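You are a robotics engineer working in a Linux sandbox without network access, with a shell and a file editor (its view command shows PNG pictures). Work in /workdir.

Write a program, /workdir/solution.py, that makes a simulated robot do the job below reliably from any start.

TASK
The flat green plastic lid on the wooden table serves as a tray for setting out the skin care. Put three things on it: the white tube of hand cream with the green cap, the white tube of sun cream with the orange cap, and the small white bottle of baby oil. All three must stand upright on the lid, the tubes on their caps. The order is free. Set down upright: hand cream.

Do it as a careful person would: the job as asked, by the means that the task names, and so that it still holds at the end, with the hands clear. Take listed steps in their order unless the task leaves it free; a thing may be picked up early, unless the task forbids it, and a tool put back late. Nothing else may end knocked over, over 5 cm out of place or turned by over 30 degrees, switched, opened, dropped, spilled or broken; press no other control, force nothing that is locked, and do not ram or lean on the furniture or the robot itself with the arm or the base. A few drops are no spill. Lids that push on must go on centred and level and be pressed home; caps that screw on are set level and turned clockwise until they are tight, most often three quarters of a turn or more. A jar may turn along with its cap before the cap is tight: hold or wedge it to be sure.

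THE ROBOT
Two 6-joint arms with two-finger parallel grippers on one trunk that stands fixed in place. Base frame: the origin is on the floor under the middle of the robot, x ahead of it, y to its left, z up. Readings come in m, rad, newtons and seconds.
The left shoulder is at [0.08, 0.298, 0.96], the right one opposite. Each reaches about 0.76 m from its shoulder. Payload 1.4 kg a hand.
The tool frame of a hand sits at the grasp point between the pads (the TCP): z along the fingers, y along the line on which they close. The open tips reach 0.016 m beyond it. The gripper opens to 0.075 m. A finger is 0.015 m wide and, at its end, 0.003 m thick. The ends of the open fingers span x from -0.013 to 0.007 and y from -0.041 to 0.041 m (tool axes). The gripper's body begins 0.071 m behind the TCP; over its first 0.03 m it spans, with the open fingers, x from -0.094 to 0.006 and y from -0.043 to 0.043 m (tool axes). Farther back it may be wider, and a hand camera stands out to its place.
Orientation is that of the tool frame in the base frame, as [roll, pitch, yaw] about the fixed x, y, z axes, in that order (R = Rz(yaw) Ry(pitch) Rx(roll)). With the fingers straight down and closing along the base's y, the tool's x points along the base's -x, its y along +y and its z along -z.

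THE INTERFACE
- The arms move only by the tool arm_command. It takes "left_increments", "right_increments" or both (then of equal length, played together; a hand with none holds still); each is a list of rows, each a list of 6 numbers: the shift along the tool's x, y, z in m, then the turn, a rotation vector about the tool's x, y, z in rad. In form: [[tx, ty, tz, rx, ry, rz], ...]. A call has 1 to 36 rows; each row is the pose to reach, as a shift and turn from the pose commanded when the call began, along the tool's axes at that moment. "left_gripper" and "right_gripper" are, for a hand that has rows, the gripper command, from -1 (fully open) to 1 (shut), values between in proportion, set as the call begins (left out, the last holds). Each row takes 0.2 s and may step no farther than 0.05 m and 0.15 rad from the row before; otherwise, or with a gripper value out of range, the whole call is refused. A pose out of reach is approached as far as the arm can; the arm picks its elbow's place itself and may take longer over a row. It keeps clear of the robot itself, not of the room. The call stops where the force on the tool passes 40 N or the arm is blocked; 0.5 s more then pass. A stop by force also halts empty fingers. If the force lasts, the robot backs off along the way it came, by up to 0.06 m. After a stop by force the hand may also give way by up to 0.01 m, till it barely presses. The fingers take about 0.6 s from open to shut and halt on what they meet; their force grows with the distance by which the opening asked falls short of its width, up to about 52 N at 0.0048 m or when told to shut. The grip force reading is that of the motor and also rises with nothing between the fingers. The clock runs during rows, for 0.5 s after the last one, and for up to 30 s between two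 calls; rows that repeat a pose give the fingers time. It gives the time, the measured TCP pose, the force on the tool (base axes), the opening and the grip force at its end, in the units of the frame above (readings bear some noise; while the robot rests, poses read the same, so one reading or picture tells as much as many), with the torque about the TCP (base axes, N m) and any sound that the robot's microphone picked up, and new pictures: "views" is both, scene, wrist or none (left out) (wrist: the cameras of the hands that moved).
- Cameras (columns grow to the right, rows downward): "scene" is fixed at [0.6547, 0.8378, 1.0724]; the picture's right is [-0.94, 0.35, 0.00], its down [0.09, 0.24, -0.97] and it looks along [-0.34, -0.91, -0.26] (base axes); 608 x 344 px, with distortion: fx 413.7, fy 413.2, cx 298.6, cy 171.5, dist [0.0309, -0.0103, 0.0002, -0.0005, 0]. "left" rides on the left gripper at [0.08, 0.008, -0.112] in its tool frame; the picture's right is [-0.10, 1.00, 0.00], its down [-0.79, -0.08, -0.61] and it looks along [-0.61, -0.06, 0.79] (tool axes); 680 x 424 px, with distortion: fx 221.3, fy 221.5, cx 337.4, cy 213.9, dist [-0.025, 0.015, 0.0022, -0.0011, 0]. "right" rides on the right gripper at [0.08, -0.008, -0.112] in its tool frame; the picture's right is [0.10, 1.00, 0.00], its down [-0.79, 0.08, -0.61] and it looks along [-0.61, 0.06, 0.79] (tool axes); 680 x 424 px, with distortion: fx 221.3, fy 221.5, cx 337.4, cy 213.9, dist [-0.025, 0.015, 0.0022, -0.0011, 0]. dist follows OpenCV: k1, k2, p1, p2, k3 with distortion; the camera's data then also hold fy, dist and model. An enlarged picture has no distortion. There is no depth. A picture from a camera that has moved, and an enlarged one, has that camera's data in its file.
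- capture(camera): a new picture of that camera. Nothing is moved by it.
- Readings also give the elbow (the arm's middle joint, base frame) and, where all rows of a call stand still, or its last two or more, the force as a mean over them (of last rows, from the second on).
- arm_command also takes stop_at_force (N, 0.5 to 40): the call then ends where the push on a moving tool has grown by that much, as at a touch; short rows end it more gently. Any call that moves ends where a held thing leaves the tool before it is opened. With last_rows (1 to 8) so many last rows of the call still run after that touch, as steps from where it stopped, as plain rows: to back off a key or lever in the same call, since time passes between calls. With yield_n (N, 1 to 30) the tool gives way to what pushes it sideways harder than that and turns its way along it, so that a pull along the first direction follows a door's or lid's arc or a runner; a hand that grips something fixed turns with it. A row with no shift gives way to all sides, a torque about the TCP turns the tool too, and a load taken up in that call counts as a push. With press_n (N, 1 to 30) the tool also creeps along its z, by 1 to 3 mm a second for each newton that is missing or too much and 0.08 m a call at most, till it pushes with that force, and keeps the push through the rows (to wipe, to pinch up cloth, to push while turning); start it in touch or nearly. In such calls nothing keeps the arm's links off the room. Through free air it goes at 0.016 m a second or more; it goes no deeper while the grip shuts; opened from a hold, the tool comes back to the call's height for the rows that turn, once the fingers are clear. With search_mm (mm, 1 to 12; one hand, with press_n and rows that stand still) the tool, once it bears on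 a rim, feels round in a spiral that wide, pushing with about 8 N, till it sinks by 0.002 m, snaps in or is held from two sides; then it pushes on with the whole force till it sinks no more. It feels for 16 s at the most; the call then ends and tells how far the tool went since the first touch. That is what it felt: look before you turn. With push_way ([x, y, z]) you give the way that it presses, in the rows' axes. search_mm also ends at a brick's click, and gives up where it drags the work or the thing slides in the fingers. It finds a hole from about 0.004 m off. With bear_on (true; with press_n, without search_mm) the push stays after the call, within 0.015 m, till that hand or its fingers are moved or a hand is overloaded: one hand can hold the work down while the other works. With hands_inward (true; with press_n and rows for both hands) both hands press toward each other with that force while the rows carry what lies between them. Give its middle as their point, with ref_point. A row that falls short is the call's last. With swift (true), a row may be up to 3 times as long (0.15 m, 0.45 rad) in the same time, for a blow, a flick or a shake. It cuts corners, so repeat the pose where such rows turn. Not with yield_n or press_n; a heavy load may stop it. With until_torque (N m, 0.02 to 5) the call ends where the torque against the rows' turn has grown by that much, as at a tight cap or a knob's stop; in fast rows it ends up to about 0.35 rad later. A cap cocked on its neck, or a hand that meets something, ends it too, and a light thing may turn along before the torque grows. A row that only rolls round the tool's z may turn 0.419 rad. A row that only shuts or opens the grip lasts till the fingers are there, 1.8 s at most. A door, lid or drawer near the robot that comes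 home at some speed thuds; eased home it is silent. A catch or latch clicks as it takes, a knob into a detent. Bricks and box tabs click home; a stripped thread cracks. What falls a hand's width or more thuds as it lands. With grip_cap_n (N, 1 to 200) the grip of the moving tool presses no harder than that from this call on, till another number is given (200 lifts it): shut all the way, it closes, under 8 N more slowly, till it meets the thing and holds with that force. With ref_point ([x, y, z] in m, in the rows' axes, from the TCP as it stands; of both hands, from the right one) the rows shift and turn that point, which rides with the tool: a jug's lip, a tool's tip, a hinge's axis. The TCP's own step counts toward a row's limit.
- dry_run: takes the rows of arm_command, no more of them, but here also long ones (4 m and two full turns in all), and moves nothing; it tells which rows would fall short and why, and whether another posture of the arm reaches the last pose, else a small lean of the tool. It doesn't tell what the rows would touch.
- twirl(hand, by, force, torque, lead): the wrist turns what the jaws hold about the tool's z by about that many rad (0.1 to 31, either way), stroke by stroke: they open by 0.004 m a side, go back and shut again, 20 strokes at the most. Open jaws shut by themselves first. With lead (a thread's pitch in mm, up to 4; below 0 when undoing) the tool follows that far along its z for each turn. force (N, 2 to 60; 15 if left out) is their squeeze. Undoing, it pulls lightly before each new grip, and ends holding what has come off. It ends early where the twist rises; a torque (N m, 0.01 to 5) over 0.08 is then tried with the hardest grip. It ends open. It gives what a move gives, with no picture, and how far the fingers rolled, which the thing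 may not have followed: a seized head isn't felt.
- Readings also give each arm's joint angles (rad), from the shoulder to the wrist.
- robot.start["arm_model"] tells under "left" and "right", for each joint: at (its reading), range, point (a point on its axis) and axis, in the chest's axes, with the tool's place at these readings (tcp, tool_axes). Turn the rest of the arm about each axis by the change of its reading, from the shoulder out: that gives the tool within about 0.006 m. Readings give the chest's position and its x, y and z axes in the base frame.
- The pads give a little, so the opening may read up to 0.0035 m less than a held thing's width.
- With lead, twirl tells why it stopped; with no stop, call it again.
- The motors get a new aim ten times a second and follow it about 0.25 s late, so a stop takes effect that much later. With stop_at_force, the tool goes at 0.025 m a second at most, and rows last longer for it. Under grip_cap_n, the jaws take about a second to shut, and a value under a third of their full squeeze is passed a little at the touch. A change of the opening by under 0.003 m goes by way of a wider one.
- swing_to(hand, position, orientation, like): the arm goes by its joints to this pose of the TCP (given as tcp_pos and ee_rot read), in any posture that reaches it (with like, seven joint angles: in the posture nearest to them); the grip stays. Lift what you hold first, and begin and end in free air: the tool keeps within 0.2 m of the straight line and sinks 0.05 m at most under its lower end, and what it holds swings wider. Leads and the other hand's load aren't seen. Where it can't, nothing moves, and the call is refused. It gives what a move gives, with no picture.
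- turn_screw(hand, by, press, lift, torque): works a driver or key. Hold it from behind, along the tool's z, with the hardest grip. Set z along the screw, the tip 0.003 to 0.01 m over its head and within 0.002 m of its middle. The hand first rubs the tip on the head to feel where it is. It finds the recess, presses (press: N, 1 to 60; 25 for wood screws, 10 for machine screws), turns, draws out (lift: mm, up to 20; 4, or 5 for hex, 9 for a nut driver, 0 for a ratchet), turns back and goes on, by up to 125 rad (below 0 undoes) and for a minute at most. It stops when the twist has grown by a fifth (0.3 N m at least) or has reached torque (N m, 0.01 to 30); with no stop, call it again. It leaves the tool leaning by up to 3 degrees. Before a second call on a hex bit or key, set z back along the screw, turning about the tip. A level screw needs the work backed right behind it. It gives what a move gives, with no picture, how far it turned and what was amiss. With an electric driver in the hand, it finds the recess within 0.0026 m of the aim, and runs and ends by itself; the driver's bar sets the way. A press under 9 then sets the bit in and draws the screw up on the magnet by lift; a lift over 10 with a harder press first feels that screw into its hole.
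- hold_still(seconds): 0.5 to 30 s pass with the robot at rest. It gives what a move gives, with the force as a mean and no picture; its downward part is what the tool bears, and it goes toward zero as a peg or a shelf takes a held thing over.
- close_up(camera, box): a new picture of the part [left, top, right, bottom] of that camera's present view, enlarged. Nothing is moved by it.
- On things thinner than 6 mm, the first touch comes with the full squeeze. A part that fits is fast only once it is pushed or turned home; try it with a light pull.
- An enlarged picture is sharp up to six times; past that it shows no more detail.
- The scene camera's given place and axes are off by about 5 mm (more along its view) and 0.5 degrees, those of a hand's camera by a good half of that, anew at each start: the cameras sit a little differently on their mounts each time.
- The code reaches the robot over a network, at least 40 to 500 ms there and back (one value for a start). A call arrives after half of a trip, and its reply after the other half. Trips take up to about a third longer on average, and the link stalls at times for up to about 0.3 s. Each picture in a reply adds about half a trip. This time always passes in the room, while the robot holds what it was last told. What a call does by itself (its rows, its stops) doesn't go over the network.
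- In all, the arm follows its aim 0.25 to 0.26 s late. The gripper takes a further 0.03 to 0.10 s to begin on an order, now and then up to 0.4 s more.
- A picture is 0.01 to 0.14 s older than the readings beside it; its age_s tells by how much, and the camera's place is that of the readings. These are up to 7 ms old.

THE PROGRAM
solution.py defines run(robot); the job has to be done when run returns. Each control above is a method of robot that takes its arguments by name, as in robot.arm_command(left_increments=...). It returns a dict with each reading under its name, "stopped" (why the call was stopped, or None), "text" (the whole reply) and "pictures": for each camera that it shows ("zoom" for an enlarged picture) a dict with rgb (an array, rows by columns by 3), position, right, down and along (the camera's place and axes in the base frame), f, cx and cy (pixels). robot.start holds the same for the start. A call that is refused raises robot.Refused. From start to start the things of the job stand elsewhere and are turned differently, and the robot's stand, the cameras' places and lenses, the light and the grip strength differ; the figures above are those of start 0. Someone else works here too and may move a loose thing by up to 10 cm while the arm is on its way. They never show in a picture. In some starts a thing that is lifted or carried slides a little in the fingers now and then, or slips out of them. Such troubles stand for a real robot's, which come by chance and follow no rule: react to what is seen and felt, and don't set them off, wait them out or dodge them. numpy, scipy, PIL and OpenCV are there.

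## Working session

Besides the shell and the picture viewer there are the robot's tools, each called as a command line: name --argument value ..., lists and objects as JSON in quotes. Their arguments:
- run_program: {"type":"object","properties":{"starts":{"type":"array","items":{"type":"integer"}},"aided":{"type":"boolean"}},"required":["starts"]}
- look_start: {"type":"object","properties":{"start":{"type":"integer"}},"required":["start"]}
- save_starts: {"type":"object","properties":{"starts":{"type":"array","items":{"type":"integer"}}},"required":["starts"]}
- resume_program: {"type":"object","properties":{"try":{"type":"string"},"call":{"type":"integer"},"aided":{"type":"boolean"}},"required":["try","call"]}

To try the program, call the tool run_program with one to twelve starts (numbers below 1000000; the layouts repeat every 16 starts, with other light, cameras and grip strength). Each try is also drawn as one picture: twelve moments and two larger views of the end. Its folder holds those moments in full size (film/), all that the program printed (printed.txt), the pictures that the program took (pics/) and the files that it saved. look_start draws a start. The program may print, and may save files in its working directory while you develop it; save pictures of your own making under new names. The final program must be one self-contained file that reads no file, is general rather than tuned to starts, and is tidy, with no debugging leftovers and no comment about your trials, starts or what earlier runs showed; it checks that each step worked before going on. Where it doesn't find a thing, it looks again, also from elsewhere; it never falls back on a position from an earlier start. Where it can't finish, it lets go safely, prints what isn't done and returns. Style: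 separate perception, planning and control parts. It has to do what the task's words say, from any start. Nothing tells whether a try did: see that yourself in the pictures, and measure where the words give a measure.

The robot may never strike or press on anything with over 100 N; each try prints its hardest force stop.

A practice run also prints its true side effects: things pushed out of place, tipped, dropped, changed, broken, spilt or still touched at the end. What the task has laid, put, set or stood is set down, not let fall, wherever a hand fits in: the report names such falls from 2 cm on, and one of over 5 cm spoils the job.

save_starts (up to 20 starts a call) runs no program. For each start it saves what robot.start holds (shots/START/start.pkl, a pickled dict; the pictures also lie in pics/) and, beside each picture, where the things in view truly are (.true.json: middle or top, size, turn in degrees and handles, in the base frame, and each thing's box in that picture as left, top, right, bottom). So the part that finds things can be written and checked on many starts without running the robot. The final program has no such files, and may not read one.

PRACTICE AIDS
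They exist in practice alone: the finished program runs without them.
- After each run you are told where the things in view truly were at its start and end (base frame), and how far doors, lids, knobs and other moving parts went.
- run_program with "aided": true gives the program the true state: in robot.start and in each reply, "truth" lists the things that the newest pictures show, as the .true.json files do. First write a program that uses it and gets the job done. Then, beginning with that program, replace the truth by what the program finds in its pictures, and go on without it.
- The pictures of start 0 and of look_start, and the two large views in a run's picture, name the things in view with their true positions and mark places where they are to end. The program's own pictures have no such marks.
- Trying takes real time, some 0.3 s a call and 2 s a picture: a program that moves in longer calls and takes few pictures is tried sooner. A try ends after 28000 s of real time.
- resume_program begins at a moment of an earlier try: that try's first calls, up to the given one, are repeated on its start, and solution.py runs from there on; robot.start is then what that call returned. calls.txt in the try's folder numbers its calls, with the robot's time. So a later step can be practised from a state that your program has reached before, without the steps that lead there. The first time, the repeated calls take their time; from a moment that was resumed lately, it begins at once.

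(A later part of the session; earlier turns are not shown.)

```bash
cd /workdir && cat src/2_perception.py
```

```text
# ======================================================================================
# Perception
# ======================================================================================

# Hue (degrees in the plane of log R/G and log B/G), its half width and the least saturation.
COLOURS = {"teal": (181, 19, 0.16), "green": (221, 20, 0.25), "tray": (254, 15, 0.2), "orange": (298, 24, 0.33)}
FIXED, FAR = 1e-5, 5.0
FAINT_EDGE = 0.12                                           # relative contrast
GONE, STILL_THERE, FOUND, SURE = 0.35, 0.5, 0.68, 0.85      # qualities of a match
FINE_GRAIN = 0.0015                                         # metres to a pixel in a near view
YAWS = np.arange(0, 180, 5) * DEG                           # ways in which a tube may face
WORK_AREA = np.array([0.58, 0.05, TABLE_Z]), (0.3, 0.5)     # its middle and half sizes


def spread(xy, z, tilt, yaw):
    """How far a pose may be off: standard deviations of its shift and turn."""
    return np.array([xy, xy, z, tilt, tilt, yaw])


def sample(image, pixels):
    flat = pixels.reshape(len(pixels), -1, 2).astype(np.float32, copy=False)
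    values = cv2.remap(image, flat, None, cv2.INTER_LINEAR, borderMode=cv2.BORDER_REPLICATE)
    return values.reshape(pixels.shape[:-1] + image.shape[2:])


def edge_field(tone):
    """Narrow lines on the picture's edges, which hold cosine and sine of twice the direction across them."""
    right, down = (cv2.Sobel(tone, -1, k, 1 - k, scale=0.25) / (tone[..., :1] + 10) for k in (1, 0))
    field = cv2.merge([dot(right, right) - dot(down, down), 2 * dot(right, down)])
    power, across = np.linalg.norm(field, axis=-1), level_way(heading(field) / 2)[..., :2]
    pixels = np.dstack(np.indices(power.shape, np.float32)[::-1])
    crest = (power >= sample(power, pixels + across)) & (power >= sample(power, pixels - across))
    return 3 * cv2.GaussianBlur(field * (crest / (power + FAINT_EDGE ** 2))[..., None], (0, 0), 1.2)


class View:
    """An undistorted picture with its colour and edge maps; `pose` is the best guess of the camera's.

    A cover is a map of the level range beyond which each pixel hides what lies behind it.
    """

    def __init__(self, picture):
        rgb = np.ascontiguousarray(picture["rgb"])
        self.f, self.centre = picture["f"], np.array([picture["cx"], picture["cy"]])
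        self.size = rgb.shape[1::-1]
        axes = np.c_[picture["right"], picture["down"], picture["along"]]
        self.pose = Pose(picture["position"], Rotation.from_matrix(axes).as_matrix())
        lens = np.array([[self.f, 0, picture["cx"]], [0, picture.get("fy", self.f), picture["cy"]], [0, 0, 1]])
        ideal = lens.copy()
        ideal[1, 1] = self.f
        source = cv2.initUndistortRectifyMap(lens, np.array(picture.get("dist", np.zeros(5))), None, ideal,
                                             self.size, cv2.CV_32FC2)[0]
        rgb = cv2.remap(rgb, source, None, cv2.INTER_CUBIC, borderMode=cv2.BORDER_REPLICATE)
        self.cover = FAR * ((source > 2) & (source < np.array(self.size) - 3)).all(-1).astype(np.float32)
        self.cover[[0, -1]] = self.cover[:, [0, -1]] = 0

        self.rgb = cv2.GaussianBlur(rgb.astype(np.float32), (0, 0), 0.7)
        red, green, blue = cv2.split(self.rgb)
        self.tone = cv2.merge([(red + green + blue) / 3, 3 * (red - green), 3 * (blue - green)])
        self.edges = edge_field(self.tone)
        u, v = np.log((red + 10) / (green + 10)), np.log((blue + 10) / (green + 10))
        hue, saturation = np.arctan2(v, u) / DEG, np.hypot(u, v)
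        self.colour = {name: (ramp(np.abs(wrap(hue - middle, 360)), half + 4, half - 4)
                              * ramp(saturation, 0.75 * least, 1.25 * least)).astype(np.float32)
                       for name, (middle, half, least) in COLOURS.items()}

    def pixels_of(self, local):
        return self.centre + self.f * local[..., :2] / np.maximum(local[..., 2:], 0.005)

    def project(self, points):
        return self.pixels_of(self.pose.inv() @ points)

    def project_shifted(self, points, shifts):
        """The pixels of the points for each of the shifts."""
        return self.pixels_of((self.pose.inv() @ points).astype(np.float32) + (shifts @ self.pose.R).astype(np.float32)[:, None])

    def range_to(self, pose):
        return np.linalg.norm((pose.p - self.pose.p)[:2])

    def grain(self, pose):
        """Metres to a pixel at that place."""
        return np.linalg.norm(pose.p - self.pose.p) / self.f

    def with_body(self, cover, rings, beyond):
        """The cover with a body added that is given by rings of points."""
        mask = np.zeros(self.size[::-1], np.uint8)
        local = self.pose.inv() @ rings
        pixels, ahead = (np.clip(self.pixels_of(local), -4000, 4000) * 8).astype(np.int32), local[..., 2] > 0.005
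        for i in range(len(rings) - 1):
            slab = pixels[i:i + 2][ahead[i:i + 2]]
            if len(slab) > 2:
                cv2.fillConvexPoly(mask, cv2.convexHull(slab), 1, shift=3)
        return np.where(cv2.dilate(mask, np.ones((7, 7))), np.minimum(cover, np.float32(beyond)), cover)

    def add_hand(self, hand, gap):
        for rings, depth in ((finger_rings(-1, gap), 0.025), (finger_rings(1, gap), 0.025), (palm_rings(), -0.15)):
            self.cover = self.with_body(self.cover, hand @ rings, self.range_to(hand) + depth)

    def cover_with(self, placed):
        cover = self.cover
        for thing, pose in placed:
            cover = self.with_body(cover, pose @ thing.coarse_rings, self.range_to(pose) - 0.02)
        return cover


# ---- fitting outlines to edges

def outline(view, shape, pose):
    """The shape's outline, evenly thinned: its points (own frame), pixels and outward directions."""
    points, normals = shape.rim(pose.inv() @ view.pose.p)
    pixels = view.project(pose @ points)
    _, keep = np.unique(np.floor(pixels / 3) @ [1, 1e5], return_index=True)
    keep = keep[(view.pose.inv() @ pose @ points[keep])[:, 2] > 0.03]
    return points[keep], pixels[keep], unit((normals[keep] @ pose.R.T @ view.pose.R)[:, :2])


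def find_edges(view, pixels, outward, width, of_tray):
    """For each outline pixel: the offset of the likeliest edge across it, and a weight."""
    steps = np.arange(-2 * width - 3, 2 * width + 3.01, 0.5)
    lines = pixels[:, None] + steps[:, None] * outward[:, None]
    sideways = outward[:, None, ::-1] * [1, -1]
    tone = sum(sample(view.tone, lines + k * sideways) for k in (-1.5, 0, 1.5)) / 3
    change = (tone[:, 4:] - tone[:, :-4]) / (tone[:, 2:-2, :1] + 10)
    # The tray's edge counts only by its loss of green.
    strength = 0.8 * np.maximum(change[..., 1] + change[..., 2], 0) if of_tray else np.linalg.norm(change, axis=-1)
    steps = steps[3:-3]
    before, here, after = strength[:, :-2], strength[:, 1:-1], strength[:, 2:]
    weight = ((here >= before) & (here > after)) * here ** 2 / (here ** 2 + FAINT_EDGE ** 2)
    likely = weight * (here / (here.max(1, keepdims=True) + 1e-6)) ** 0.3 / (1 + (steps / width) ** 2)
    best = np.arange(len(pixels)), likely.argmax(1)
    peak = 0.25 * (before - after)[best] / np.minimum((before + after - 2 * here)[best], -1e-6)
    return steps[best[1]] + np.clip(peak, -0.5, 0.5), weight[best]


@dataclass
class Body:
    """A shape to be fitted: its first pose, how far it may lie from the expected one, and what hides it."""
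    shape: Shape
    pose: Pose
    spread: np.ndarray
    cover: np.ndarray
    expected: Pose = None
    support: float = 0.0    # after the fit: share of its visible outline that lies on an edge,
    seen: float = 0.0       # and share of its outline that is visible


def fit_outlines(view, bodies, widths, camera_spread=np.full(6, FIXED), expected=None):
    """Moves the bodies and the view's camera until the outlines lie on edges, sought within ever fewer pixels."""
    movers = [view] + bodies
    priors = [expected or view.pose] + [body.expected or body.pose for body in bodies]
    scale = np.concatenate([camera_spread] + [body.spread for body in bodies])
    for width in widths:
        rows, offsets, weights = [np.zeros((0, len(scale)))], [[]], [[]]
        for k, body in enumerate(bodies, 1):
            points, pixels, outward = outline(view, body.shape, body.pose)
            depth = FAR - 0.1 if body.shape is TRAY else view.range_to(body.pose)
            visible = sample(body.cover, pixels) > depth if len(points) else np.zeros(1, bool)
            body.support, body.seen = 0.0, visible.mean()
            if visible.sum() < 5:
                continue
            points, outward = body.pose @ points[visible], outward[visible]
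            offset, weight = find_edges(view, pixels[visible], outward, width, body.shape is TRAY)
            body.support = (weight * ramp(np.abs(offset), 2.5, 1.0)).mean()
            local = view.pose.inv() @ points
            pull = np.c_[outward, -dot(outward, local[:, :2]) / local[:, 2]] * view.f / local[:, 2:] @ view.pose.R.T
            row = np.zeros((len(points), len(scale)))
            row[:, :6] = -np.c_[pull, np.cross(points - view.pose.p, pull)]
            row[:, 6 * k:6 * k + 6] = np.c_[pull, np.cross(points - body.pose.p, pull)]
            rows.append(row), offsets.append(offset), weights.append(weight)
        rows, offsets, weights = np.vstack(rows) * scale, np.concatenate(offsets), np.concatenate(weights)
        drift = np.concatenate([mover.pose.minus(prior) for mover, prior in zip(movers, priors)]) / scale
        step = np.zeros(len(scale))
        for _ in range(4):
            robust = weights / (1 + ((offsets - rows @ step) / (0.7 * width)) ** 2) ** 2 / (1 + 0.5 * width) ** 2
            step = np.linalg.solve(rows.T @ (rows * robust[:, None]) + np.eye(len(scale)),
                                   rows.T @ (robust * offsets) - drift)
        for mover, nudge in zip(movers, (step * scale).reshape(-1, 6)):
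            mover.pose = mover.pose.nudged(nudge)


# ---- the tray

def search_tray(view, cover):
    """A rough pose of the tray anywhere on the table, from the view laid flat."""
    cell, span = 0.008, 0.24
    cells = grid((0.52, cell), (0.88, cell), (0, 1)).reshape(131, 221, 3) + WORK_AREA[0] + TRAY_THICK * UP
    pixels = view.project(cells)
    evidence = (2 * sample(view.colour["tray"], pixels) - 1) * (sample(cover, pixels) > FAR - 0.1)
    patch = grid((span, cell), (span, cell))
    best = (TRAY_HALF.prod() / cell ** 2, None)
    for yaw in np.arange(-90, 90, 4) * DEG:
        outside = (np.abs(patch @ turn(UP * yaw)[:2, :2]) - TRAY_HALF).max(1)
        kernel = np.where(outside < 0, 1.0, -1.0 * (outside < 0.024)).reshape(61, 61)
        score = cv2.filter2D(evidence.astype(np.float32), -1, kernel, borderType=cv2.BORDER_CONSTANT)
        if score.max() > best[0]:
            best = (score.max(), standing(cells[np.unravel_index(score.argmax(), score.shape)], yaw))
    return best[1]


def aim_at_tray(view, tray, cover, doubt):
    """Turns the view's camera, by up to thrice the doubt, till the tray's colour lies just inside its outline."""
    points, _, outward = outline(view, TRAY, tray)
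    if len(points) < 10:
        return
    turns = grid(*[(3 * doubt, step * DEG) for step in (0.75, 0.75, 2.0)])
    pixels, outward, green = view.pixels_of((view.pose.inv() @ tray @ points[::3]) @ turn(turns)), outward[::3], view.colour["tray"]
    step = sum(sample(green, pixels - k * outward) - sample(green, pixels + k * outward) for k in (2, 5)) / 2
    score = (step * (sample(cover, pixels) > FAR - 0.1)).mean(1) - 0.004 * dot(turns, turns) / doubt ** 2
    view.pose = view.pose @ Pose(R=turn(turns[score.argmax()]))


def locate_camera(view, scene, camera_spread):
    """Fits the view's camera to the tray, or else the tray anew. Tells whether the tray is seen."""
    expected, cover = view.pose, view.cover_with(scene.poses.items())
    widths = (10, 7, 5, 3, 2, 1.5, 1.5)
    anchored, best = expected, 0.0
    if scene.tray is not None:
        aim_at_tray(view, scene.tray, cover, camera_spread[3])
        tray = Body(TRAY, scene.tray, np.full(6, FIXED), cover)
        fit_outlines(view, [tray], widths, camera_spread, expected)
        if np.linalg.norm(view.pose.minus(expected) / camera_spread) < 4.5 and tray.seen > 0.12 and tray.support > 0.45:
            anchored, best = view.pose, tray.support
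    if best < 0.7:
        view.pose = expected
        guess = search_tray(view, cover)
        if guess is not None:
            tray = Body(TRAY, guess, spread(0.03, FIXED, FIXED, 8 * DEG), cover)
            fit_outlines(view, [tray], (14,) + widths, camera_spread, expected)
            if tray.seen > 0.3 and tray.support > max(0.5, best + 0.15):
                scene.tray = tray.pose
                return True
    view.pose = anchored
    return bool(best > 0)


# ---- the things

@dataclass
class Sighting:
    """A thing fitted to a view: the quality of the match, and the shares that show colour and are in sight."""
    quality: float
    pose: Pose = None
    colour: float = 0.0
    seen: float = 0.0


def best_of(sightings):
    return max(sightings, key=lambda sighting: sighting.quality, default=Sighting(0.0))


def colour_match(view, thing, pose, shifts, cover):
    """For each shift of the pose: how well the thing's colour fills its band, but no lower, and a tube's crimp."""
    def share(points):
        pixels = view.project_shifted(pose @ points, shifts)
        visible = sample(cover, pixels) > view.range_to(pose)
        return (sample(view.colour[thing.colour], pixels) * visible).sum(1) / (visible.sum(1) + 0.5)

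    front = thing.radius * level_way(heading(pose.inv() @ view.pose.p) + np.linspace(-1, 1, 6))
    band = share(np.concatenate([front + z * UP for z in thing.band])) - share(front + (thing.band[0] - 0.012) * UP)
    crimp = np.linspace([-0.028, 0, 0], [0.028, 0, 0], 8) + (thing.height - 0.002) * UP
    return 0.8 * band + 0.4 * share(crimp) if thing.is_tube else band


def rough_match(view, thing, pose, shifts, cover):
    """How well the thing, at each shift of the pose, matches by outline and by colour."""
    points, _, outward = outline(view, thing.shape, pose)
    if len(points) < 10:
        return np.zeros(len(shifts))
    few = slice(None, None, len(points) // 50 + 1)
    pixels = view.project_shifted(pose @ points[few], shifts)
    across = level_way(2 * heading(outward[few]))[:, :2].astype(np.float32)
    match = np.clip(np.einsum("spk,pk->sp", sample(view.edges, pixels), across), -0.2, 1)
    visible = sample(cover, pixels) > view.range_to(pose)
    return np.where(visible, match, 0.25).mean(1) + 0.25 * colour_match(view, thing, pose, shifts, cover)


def yaw_votes(view, thing, pose, cover):
    """How well a tube that stands there matches with each of the yaws."""
    shifts = grid((0.001, 0.001)) * view.pose.R[:, 0]
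    return np.array([rough_match(view, thing, standing(pose.p, yaw, pose.p[2]), shifts, cover).max() for yaw in YAWS])


def confirm(view, thing, pose, pose_spread, cover):
    """Fits the thing from that pose on."""
    body = Body(thing.shape, pose, pose_spread, cover)
    fit_outlines(view, [body], (3, 2, 2, 1.5, 1.5))
    colour = colour_match(view, thing, body.pose, np.zeros((1, 3)), cover)[0]
    quality = body.support + 0.25 * colour - 0.3 * (1 - body.seen)
    return Sighting(quality * (body.seen > 0.45), body.pose, colour, body.seen)


def search_thing(view, scene, thing, cover, area, yaws, slack, lift=0.0):
    """Sightings of the thing's best matches in an area of the table, given by its middle and half sizes."""
    middle, half = area
    tile = min(half[0], 0.05)
    guesses = []
    for place in middle + grid((half[0] - tile, 2 * tile), (half[1] - tile, 2 * tile), (0, 1)):
        corners = view.project(place + grid((tile, tile), (tile, tile), (0, 1)) + 0.06 * UP)
        if (sample(cover, corners) < view.range_to(Pose(place)) - tile).all():
            continue
        step = np.clip(2.2 * view.grain(Pose(place)), 0.0018, 0.006)
        shifts = grid((tile, step), (tile, step), (lift, 1.5 * step))
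        shifts[:, 2] += scene.floor(place + shifts) - TABLE_Z
        for yaw in yaws:
            pose = standing(place, yaw)
            score = rough_match(view, thing, pose, shifts, cover)
            guesses.append((score.max(), pose.shifted(shifts[score.argmax()])))
    guesses.sort(key=lambda guess: -guess[0])
    return [confirm(view, thing, pose, slack, cover) for score, pose in guesses[:3] if score > 0.3]


def find_thing(view, scene, thing, camera_spread):
    """Looks for the thing where it was, and then round about. Gives the sightings for both."""
    known, cover = scene.poses.get(thing), view.cover_with(scene.others(thing))
    slack = spread(0.006, camera_spread[2], camera_spread[3], 12 * DEG if thing.is_tube else FIXED)
    yaws = YAWS[::3] if thing.is_tube else [0.0]

    def refine(pose):
        found = best_of(search_thing(view, scene, thing, cover, (pose.p, (0.018, 0.018)), yaws, slack, camera_spread[2]))
        if thing.is_tube and found.quality:
            yaw = YAWS[yaw_votes(view, thing, found.pose, cover).argmax()]
            found = best_of([found, confirm(view, thing, standing(found.pose.p, yaw, found.pose.p[2]), slack, cover)])
        kept = confirm(view, thing, pose, slack, cover)
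        return kept if kept.quality + 0.04 > found.quality else found

    there = Sighting(0.0) if known is None else refine(known)
    if there.quality > FOUND:
        return there, Sighting(0.0)
    area = WORK_AREA if known is None else (known.p, (0.15, 0.15))
    found = search_thing(view, scene, thing, cover, area, yaws[::3], slack)
    elsewhere = best_of(sighting for sighting in found if sighting.colour > 0.3 or not thing.is_tube)
    return there, refine(scene.at_rest(elsewhere.pose)) if elsewhere.quality > STILL_THERE else Sighting(0.0)


def remember(view, scene, thing, body):
    """Takes over the fitted place unless a much nearer view has told it. A tube's yaw is voted on by all views."""
    grain = view.grain(body.pose) / max(body.seen, 0.1) ** 2
    if grain < 2 * scene.grain.get(thing, np.inf):
        scene.poses[thing], scene.grain[thing] = scene.at_rest(body.pose), grain
    if thing.is_tube:
        scene.votes[thing] = 0.85 * scene.votes.get(thing, 0) + yaw_votes(view, thing, body.pose, body.cover)
        scene.poses[thing] = scene.at_rest(standing(scene.poses[thing].p, YAWS[scene.votes[thing].argmax()]))


def observe(view, scene, camera_spread):
    """Updates the scene from the view, and the view's pose from the scene. Gives what is seen."""
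    expected = view.pose
    tray_seen = locate_camera(view, scene, camera_spread)
    if scene.tray is None:
        return []
    sighted, bodies = Scene(scene.tray, scene.poses), {}
    for thing in THINGS:
        if thing is scene.held:
            continue
        known = scene.poses.get(thing)
        there, elsewhere = find_thing(view, sighted, thing, spread(0, 0.002, 0.6 * DEG, 0) if tray_seen else camera_spread)
        better = elsewhere.quality > max(FOUND, there.quality + 0.2) and elsewhere.seen > (0.55 if known is None else 0.8)
        if better and (there.quality < STILL_THERE or view.grain(elsewhere.pose) < FINE_GRAIN):
            there = elsewhere
        elif there.quality < STILL_THERE:
            if there.seen > 0.8 and there.quality < GONE and view.grain(known) < FINE_GRAIN:
                scene.forget(thing)
            continue
        rest = sighted.poses[thing] = scene.at_rest(there.pose)
        stayed = known is not None and np.linalg.norm((rest.p - known.p)[:2]) < 0.02
        if stayed and there.seen < 0.7 and np.linalg.norm((rest.p - known.p)[:2]) > 0.008:
            continue    # too little of it is seen to overrule what is known
        if not stayed:
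            scene.forget(thing)
        bodies[thing] = Body(thing.shape, there.pose, spread(0.005 if stayed else 0.02, FIXED, FIXED, 15 * DEG),
                             view.cover_with(sighted.others(thing)), Pose(known.p, rest.R) if stayed else rest)
    if tray_seen:
        bodies[TRAY] = Body(TRAY, scene.tray, np.full(6, FIXED), view.cover_with(sighted.poses.items()))
    fit_outlines(view, list(bodies.values()), (3, 2, 2, 1.5), camera_spread, expected)
    for thing in bodies.keys() - {TRAY}:
        remember(view, scene, thing, bodies[thing])
    return list(bodies)


def find_held(view, thing, hand, hold):
    """The thing in the hand. It may have slid or swung from where it was: with the hand at `hold` in its frame."""
    slack = spread(0.002, 0.003, 1.2 * DEG, 3 * DEG if thing.is_tube else FIXED)
    shifts = grid((0.012, 0.002), (0.003, 0.0015), (0.027, 0.0015)) - [0, 0, 0.021]
    shifts = shifts @ turn(UP * azimuth_of(hand)).T
    best = confirm(view, thing, hand @ hold.inv(), slack, view.cover)
    bar = best.quality + 0.02
    for swing in np.array([0, -6, 6, -12, 12, -18, 18]) * DEG:
        handicap = 0.07 * (swing != 0) + 0.3 * abs(swing)
        if bar + handicap < 1.1:
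            pose = hand @ Pose(R=turn([0, swing, 0])) @ hold.inv()
            pose = pose.shifted(shifts[rough_match(view, thing, pose, shifts, view.cover).argmax()])
            found = confirm(view, thing, pose, slack, view.cover)
            if found.quality - handicap > bar:
                best, bar = found, found.quality - handicap
    return best


def finger_offset(view, hand, gap):
    """How far, along the tool's y, the open fingers lie from where the camera's data put them."""
    shifts = grid((0.008, 0.00025)) * hand.R[:, 1]
    score = np.zeros(len(shifts))
    for side in (-1, 1):
        rings = finger_rings(side, gap)[:4]
        for corner, outward in ((0, -side), (2, side)):
            edge = hand @ np.linspace(rings[:-1, corner], rings[1:, corner], 6).reshape(-1, 3)
            inside, outside = (sample(view.tone, view.project_shifted(edge + k * outward * hand.R[:, 1], shifts))[..., 0]
                               for k in (-0.0015, 0.0015))
            score += ((outside - inside) / (outside + inside + 20)).mean(1)
    return shifts[score.argmax()] @ hand.R[:, 1]
```

```bash
cd /workdir && cat src/3_planning.py
```

```text
# ======================================================================================
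# Planning
# ======================================================================================

JOINTS = [0, 1, 3, 4, 5, 6]             # those of the seven readings that move
TILTS = np.arange(30, 56, 5) * DEG      # of the fingers from straight down; more tilt reaches farther
LEAST_ROOM, AMPLE_ROOM = 0.008, 0.035
CARRY_Z = TABLE_Z + TRAY_THICK + 0.025  # of a carried thing's foot
FREE_Z = TABLE_Z + TALLEST + 0.03       # above this the hand is clear of all things
SLOT_PITCH = 0.105                      # between the things in their row on the tray
WAYS_OUT = ((0.05, 0.05), (0.02, 0.065), (0.065, 0.015), (0.0, 0.07))   # back and up from a thing, the best first


def angle_about(axis, a, b):
    return np.arctan2(dot(axis, np.cross(a, b)), dot(a, b) - dot(a, axis) * dot(b, axis))


class Arm:
    """The kinematics of one arm. `error` leads from the tool's pose as read to its true one."""

    def __init__(self, start, side):
        model, chest = start["arm_model"][side], start["chest position"]
        self.side, self.error = side, Pose()
        self.zero, self.limits = np.array(model["at"])[JOINTS], np.array(model["range"])[JOINTS]
        self.points, self.axes = np.array(model["point"])[JOINTS] + chest, unit(np.array(model["axis"])[JOINTS])
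        self.tool = Pose(np.add(model["tcp"], chest), Rotation.from_matrix(model["tool_axes"]).as_matrix().T)
        self.wrist = self.points[5] + self.axes[5] * dot(self.axes[5], self.points[4] - self.points[5])
        self.upper, self.fore = np.diff(self.points[1:4], axis=0)
        self.lengths = np.linalg.norm([self.upper, self.fore], axis=1)

    def about(self, joint, angle):
        R = turn(along(self.axes[joint], angle))
        return Pose(self.points[joint] - R @ self.points[joint], R)

    def tool_at(self, joints):
        pose = self.tool
        for joint in reversed(range(6)):
            pose = self.about(joint, joints[joint] - self.zero[joint]) @ pose
        return pose

    def solve(self, reading):
        """The joint angles for poses as read, and how much farther the arm could stretch there."""
        swing_axis, pitch_axis, _, _, bend_axis, roll_axis = self.axes
        motion = reading @ self.tool.inv()
        swing = angle_about(swing_axis, self.wrist - self.points[0], motion @ self.wrist - self.points[0])
        motion = self.about(0, -swing) @ motion
        pitch = angle_about(pitch_axis, bend_axis, np.cross(pitch_axis, motion.R @ roll_axis))
        rest = self.about(3, -pitch).R @ motion.R
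        bend = angle_about(bend_axis, roll_axis, rest @ roll_axis)
        roll = angle_about(roll_axis, bend_axis, self.about(4, -bend).R @ rest @ bend_axis)
        span = motion @ self.wrist + self.about(3, pitch).R @ (self.points[3] - self.wrist) - self.points[1]
        fold = (dot(span, span) - dot(self.lengths, self.lengths)) / (2 * self.lengths.prod())
        elbow = np.arccos(np.clip(fold, -1, 1)) - angle_about(pitch_axis, self.upper, self.fore)
        shoulder = angle_about(pitch_axis, self.upper + self.about(2, elbow).R @ self.fore, span)
        joints = self.zero + np.stack([swing, shoulder, elbow, wrap(pitch - shoulder - elbow), bend, roll], -1)
        return joints, self.lengths.sum() - np.linalg.norm(span, axis=-1)

    def strain(self, poses):
        """A cost that grows toward the edge of the arm's reach, and is infinite beyond it."""
        reading = poses @ self.error.inv()
        joints, stretch = self.solve(reading)
        play = np.minimum(joints - self.limits[:, 0], self.limits[:, 1] - joints).min(-1)
        x, y, z = np.moveaxis(reading @ CAMERA_BODY, -1, 0)
        meets_body = (x < 0.205) & (z < 0.89) | (np.hypot(x - 0.07, np.abs(y) - 0.3) < 0.115) & (z < 1.05)
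        return np.where(meets_body | (stretch < 0.008) | (play < 0.04), np.inf,
                        ramp(stretch, 0.04, 0.008) ** 2 + ramp(play, 0.2, 0.04) ** 2)

    def bearing(self, place):
        return heading(place - self.points[0])


def stacked(poses):
    return Pose([pose.p for pose in poses], [pose.R for pose in poses])


def swept(path):
    """The stack of poses at short steps along a path."""
    legs = [stacked(path[:1])]
    for a, b in zip(path, path[1:]):
        step = b.minus(a)
        count = int((np.linalg.norm(step[:3]) + 0.15 * np.linalg.norm(step[3:])) / 0.02) + 1
        legs.append(a.nudged(along(step, np.arange(1, count + 1) / count)))
    return Pose(np.concatenate([leg.p for leg in legs]), np.concatenate([leg.R for leg in legs]))


def room(placed, poses, balls):
    """The least distance between the placed things and balls that ride on the poses."""
    points = poses @ balls[0]
    x, y, z = np.moveaxis(points, -1, 0)
    lamp = np.max([x - 0.4, 0.51 - np.abs(y), z - 0.87], axis=0)    # may be clamped to a near corner of the table
    return (np.min([lamp] + [thing.distance(pose.inv() @ points) for thing, pose in placed], axis=0) - balls[1]).min()


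def crowding(distance):
    return 3 * ramp(distance, AMPLE_ROOM, LEAST_ROOM) ** 2 if distance > LEAST_ROOM else np.inf


def raised(hand):
    """The same pose, lifted if need be to where the hand is above all things."""
    centres, radii = hand_balls(FULL_GAP)
    return hand.shifted(UP * max(0.0, FREE_Z - ((hand @ centres)[:, 2] - radii).min()))


def cheapest(costs, further, bound=np.inf):
    """The best option below the bound, as (cost, outcome). further(index, bound) gives an added cost and the outcome."""
    best = (np.inf, None)
    for index in np.argsort(costs):
        if costs[index] + 0.05 >= bound:
            break
        added, outcome = further(index, bound - costs[index])
        if costs[index] + added < bound:
            bound = costs[index] + added
            best = (bound, outcome)
    return best


@dataclass
class Grasp:
    thing: Thing
    arm: Arm
    hold: Pose          # the hand in the thing's frame
    gap: float          # of the open fingers
    way_out: tuple = None

    def path(self, pose):
        """For the thing at that pose: the hand at the thing, just clear of it, and above it."""
        return exit_path(pose @ self.hold, self.way_out)


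def gripped(pose, hand, thing):
    """The hand in the frame of a standing thing, once the fingers have centred it and turned a tube square."""
    hold = pose.inv() @ hand
    hold = Pose(R=turn(UP * -wrap(azimuth_of(hold), np.pi / 2) * thing.is_tube)) @ hold
    return hold.shifted(-dot(hold.p * [1, 1, 0], hold.R[:, 1]) * hold.R[:, 1])


def exit_path(hand, way_out):
    """A strongly tilted hand steepens as it rises, so that its camera keeps the thing's foot in view."""
    azimuth, tilt = azimuth_of(hand), np.pi - hand.lean
    back, up = way_out[0] * level_way(azimuth + np.pi), way_out[1] * UP
    steeper = tool_axes(azimuth, np.clip(35 * DEG, tilt - 15 * DEG, tilt))
    return [hand, hand.shifted(back + up), raised(Pose(hand.p + 1.3 * back + up, steeper))]


def plan_exit(scene, grasp, pose, bound=np.inf, coming=False):
    """The best way for the open hand to leave the thing at that pose, or to come to it: (cost, way out)."""
    def further(index, _):
        poses, balls = swept(exit_path(pose @ grasp.hold, WAYS_OUT[index])), hand_balls(grasp.gap)
        cost = crowding(room(scene.others(grasp.thing), poses, balls))
        if cost < np.inf:
            brushing = crowding(3 * room([(grasp.thing, pose)], poses, balls)) / 3
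            cost += (brushing if coming else min(brushing, 3.0)) + grasp.arm.strain(poses).max() / 4
        return cost, WAYS_OUT[index]

    return cheapest(0.2 * np.arange(len(WAYS_OUT)), further, bound)


def slot_of(scene, thing):
    """Where along the tray the thing belongs: those yet to come share the free slots in their present order."""
    lengthwise = {other: (scene.tray.inv() @ pose.p)[1] for other, pose in scene.poses.items()}
    slots = [-SLOT_PITCH, 0.0, SLOT_PITCH]
    for other, _ in scene.others(thing):
        if scene.stands_on_tray(other):
            del slots[np.abs(np.array(slots) - lengthwise.pop(other)).argmin()]
    return slots[sorted(lengthwise, key=lengthwise.get).index(thing)]


def spot_options(scene, grasp, slot):
    """Poses for the thing on the tray, with their costs for untidiness and for the arm's strain."""
    x, y, aside = grid((0.069, 0.023), (SLOT_PITCH, SLOT_PITCH / 5), (40 * DEG, 20 * DEG)).T
    places = scene.tray @ np.c_[x, y, np.full(len(x), TRAY_THICK)]
    spots = standing(places, grasp.arm.bearing(places) + aside - azimuth_of(grasp.hold), places[:, 2])
    costs = 12 * np.abs(y - slot) + 4 * np.abs(x) + ramp(np.abs(x), 0.05, 0.1) + 0.5 * aside ** 2
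    return costs + grasp.arm.strain(spots @ grasp.hold), spots


def footing_options(scene, grasp, pose):
    """The same for poses close by, in which the thing stands wholly on the tray or wholly beside it."""
    shifts = grid((0.07, 0.01), (0.07, 0.01), (0, 1))
    places = pose.p + shifts
    spots = standing(places, np.full(len(places), heading(pose.R[:, 0])), scene.floor(places))
    costs = np.where(np.abs(scene.inset(places)) > 0.045, 80 * np.linalg.norm(shifts, axis=1), np.inf)
    return costs + grasp.arm.strain(spots @ grasp.hold), spots


def way_to(spots, pose):
    """A measure of how far the thing has to be moved and turned."""
    twist = wrap(heading(spots.R[..., 0]) - heading(pose.R[:, 0]))
    return np.linalg.norm((spots.p - pose.p)[..., :2], axis=-1) + 0.05 * np.abs(twist)


def plan_spot(scene, grasp, options, bound=np.inf):
    """The best of these poses for the thing: (cost, pose)."""
    costs, spots = options

    def further(index, bound):
        cost = crowding(room(scene.others(grasp.thing), spots[index], (grasp.thing.skin, 0.012)))
        return cost + (plan_exit(scene, grasp, spots[index], bound - cost)[0] if cost < bound else 0), spots[index]

    return cheapest(costs, further, bound)


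def loaded_balls(grasp):
    centres, radii = hand_balls(grasp.gap - 0.025)
    skin = grasp.hold.inv() @ grasp.thing.skin
    return np.concatenate([centres, skin]), np.r_[radii, np.zeros(len(skin))]


def plan_carry(scene, grasp, pose, spot, bound=np.inf):
    """The hand's path that takes the thing from its pose to above the spot, round or else over the others."""
    first, last = (standing(end.p, heading(end.R[:, 0]), CARRY_Z) @ grasp.hold for end in (pose, spot))
    lift, step = UP * (FREE_Z - CARRY_Z), last.minus(first)
    paths = [[first, last], [first, first.shifted(lift), last.shifted(lift), last]]
    costs = [0.0, 4.0]
    for share, way, aside in combinations([0, 0.5, 1], np.arange(8) * np.pi / 4, [0.06, 0.12]):
        corner = first.nudged(share * step).shifted(aside * level_way(way))
        paths.append([first, corner, last])
        costs.append(0.1 + 3 * (np.linalg.norm([first.p, last.p] - corner.p, axis=1).sum() - np.linalg.norm(step[:3])))
    balls = loaded_balls(grasp)

    def further(index, _):
        poses = swept(paths[index])
        cost = crowding(room(scene.others(grasp.thing), poses, balls)) / 2
        return cost + (grasp.arm.strain(poses).max() / 4 if cost < np.inf else 0), paths[index]

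    return cheapest(costs, further, bound)


def upright_grasps(arm, thing, pose):
    """Families of grasps that differ only by azimuth: (costs, hand poses, gap of the open fingers).

    A tube is best taken by its flat faces, onto which the fingers turn it; else by its edges.
    """
    radial, width_way = arm.bearing(pose.p), heading(pose.R[:, 0])
    if thing.is_tube:
        styles = [(0.0, width_way, np.arange(-35, 36, 7), 0.093, 0.068),
                  (1.2, width_way + np.pi / 2, np.arange(-8, 9, 8), 0.08, FULL_GAP)]
    else:
        styles = [(0.0, radial, np.arange(-72, 73, 12), 0.08, FULL_GAP)]
    for base, square, skews, height, gap in styles:
        aside = wrap(square + skews * DEG - radial, np.pi)
        for tilt in TILTS:
            hands = Pose(pose.p + height * UP - 0.004 * level_way(radial + aside), tool_axes(radial + aside, tilt))
            costs = base + 0.3 * aside ** 2 + 0.5 * thing.is_tube * (skews / 25) ** 2
            yield costs + 0.8 * abs(tilt - 35 * DEG) + ramp(tilt, 40 * DEG, 55 * DEG), hands, gap


def likeness(hands, hand):
    """1 for the poses that are nearly the given one, falling to 0 for those that differ."""
    apart = np.linalg.norm(hands.p - hand.p, axis=-1) + 0.1 * np.linalg.norm(hands.R - hand.R, axis=(-1, -2))
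    return ramp(apart, 0.05, 0.02)


def plan_grasp(scene, things, arms, failures):
    """The grasp that makes the easiest next move of one of the things onto the tray, or None.

    `arms` gives each arm's present pose; `failures` are arms with poses in which they have tried in vain.
    """
    costs, options = [], []
    for thing in things:
        pose = scene.poses[thing]
        for arm, now in arms.items():
            for own, hands, gap in upright_grasps(arm, thing, pose):
                own = own + arm.strain(hands) + np.minimum(3 * np.linalg.norm((hands.p - now.p)[:, :2], axis=1), 0.6)
                own = own + sum(1.5 * likeness(hands, failed) for other, failed in failures if other is arm)
                grasps = {k: Grasp(thing, arm, pose.inv() @ hands[k], gap) for k in np.flatnonzero(own < np.inf)}
                if grasps:
                    model = next(iter(grasps.values()))
                    family = (model, spot_options(scene, model, slot_of(scene, thing)))
                    costs += [own[k] + family[1][0].min() for k in grasps]
                    options += [(grasp, family) for grasp in grasps.values()]
    best_spots = {}

    def further(index, bound):
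        grasp, (model, spots) = options[index]
        pose = scene.poses[grasp.thing]
        cost, grasp.way_out = plan_exit(scene, grasp, pose, bound, coming=True)
        if cost < bound:
            if id(model) not in best_spots:
                best_spots[id(model)] = plan_spot(scene, model, spots, spots[0].min() + bound)
            spot_cost, spot = best_spots[id(model)]
            cost += spot_cost - spots[0].min()
        if cost < bound:
            cost += plan_carry(scene, grasp, pose, spot @ model.hold @ grasp.hold.inv(), bound - cost)[0]
        return cost, grasp

    return cheapest(costs, further)[1]


def lookout(arm, target, shift):
    """A pose high above the table from which the hand's camera sees the target beside the fingers."""
    place = np.array([0.29, arm.points[0, 1] * 0.65, 1.09]) + shift
    return Pose(place, tool_axes(np.clip(heading(target - place + [0.2, 0, 0]), -35 * DEG, 35 * DEG), 25 * DEG))


def parking(arm):
    return Pose([0.3, arm.points[0, 1] * 1.35, 1.04], tool_axes(0.0, 20 * DEG))
```

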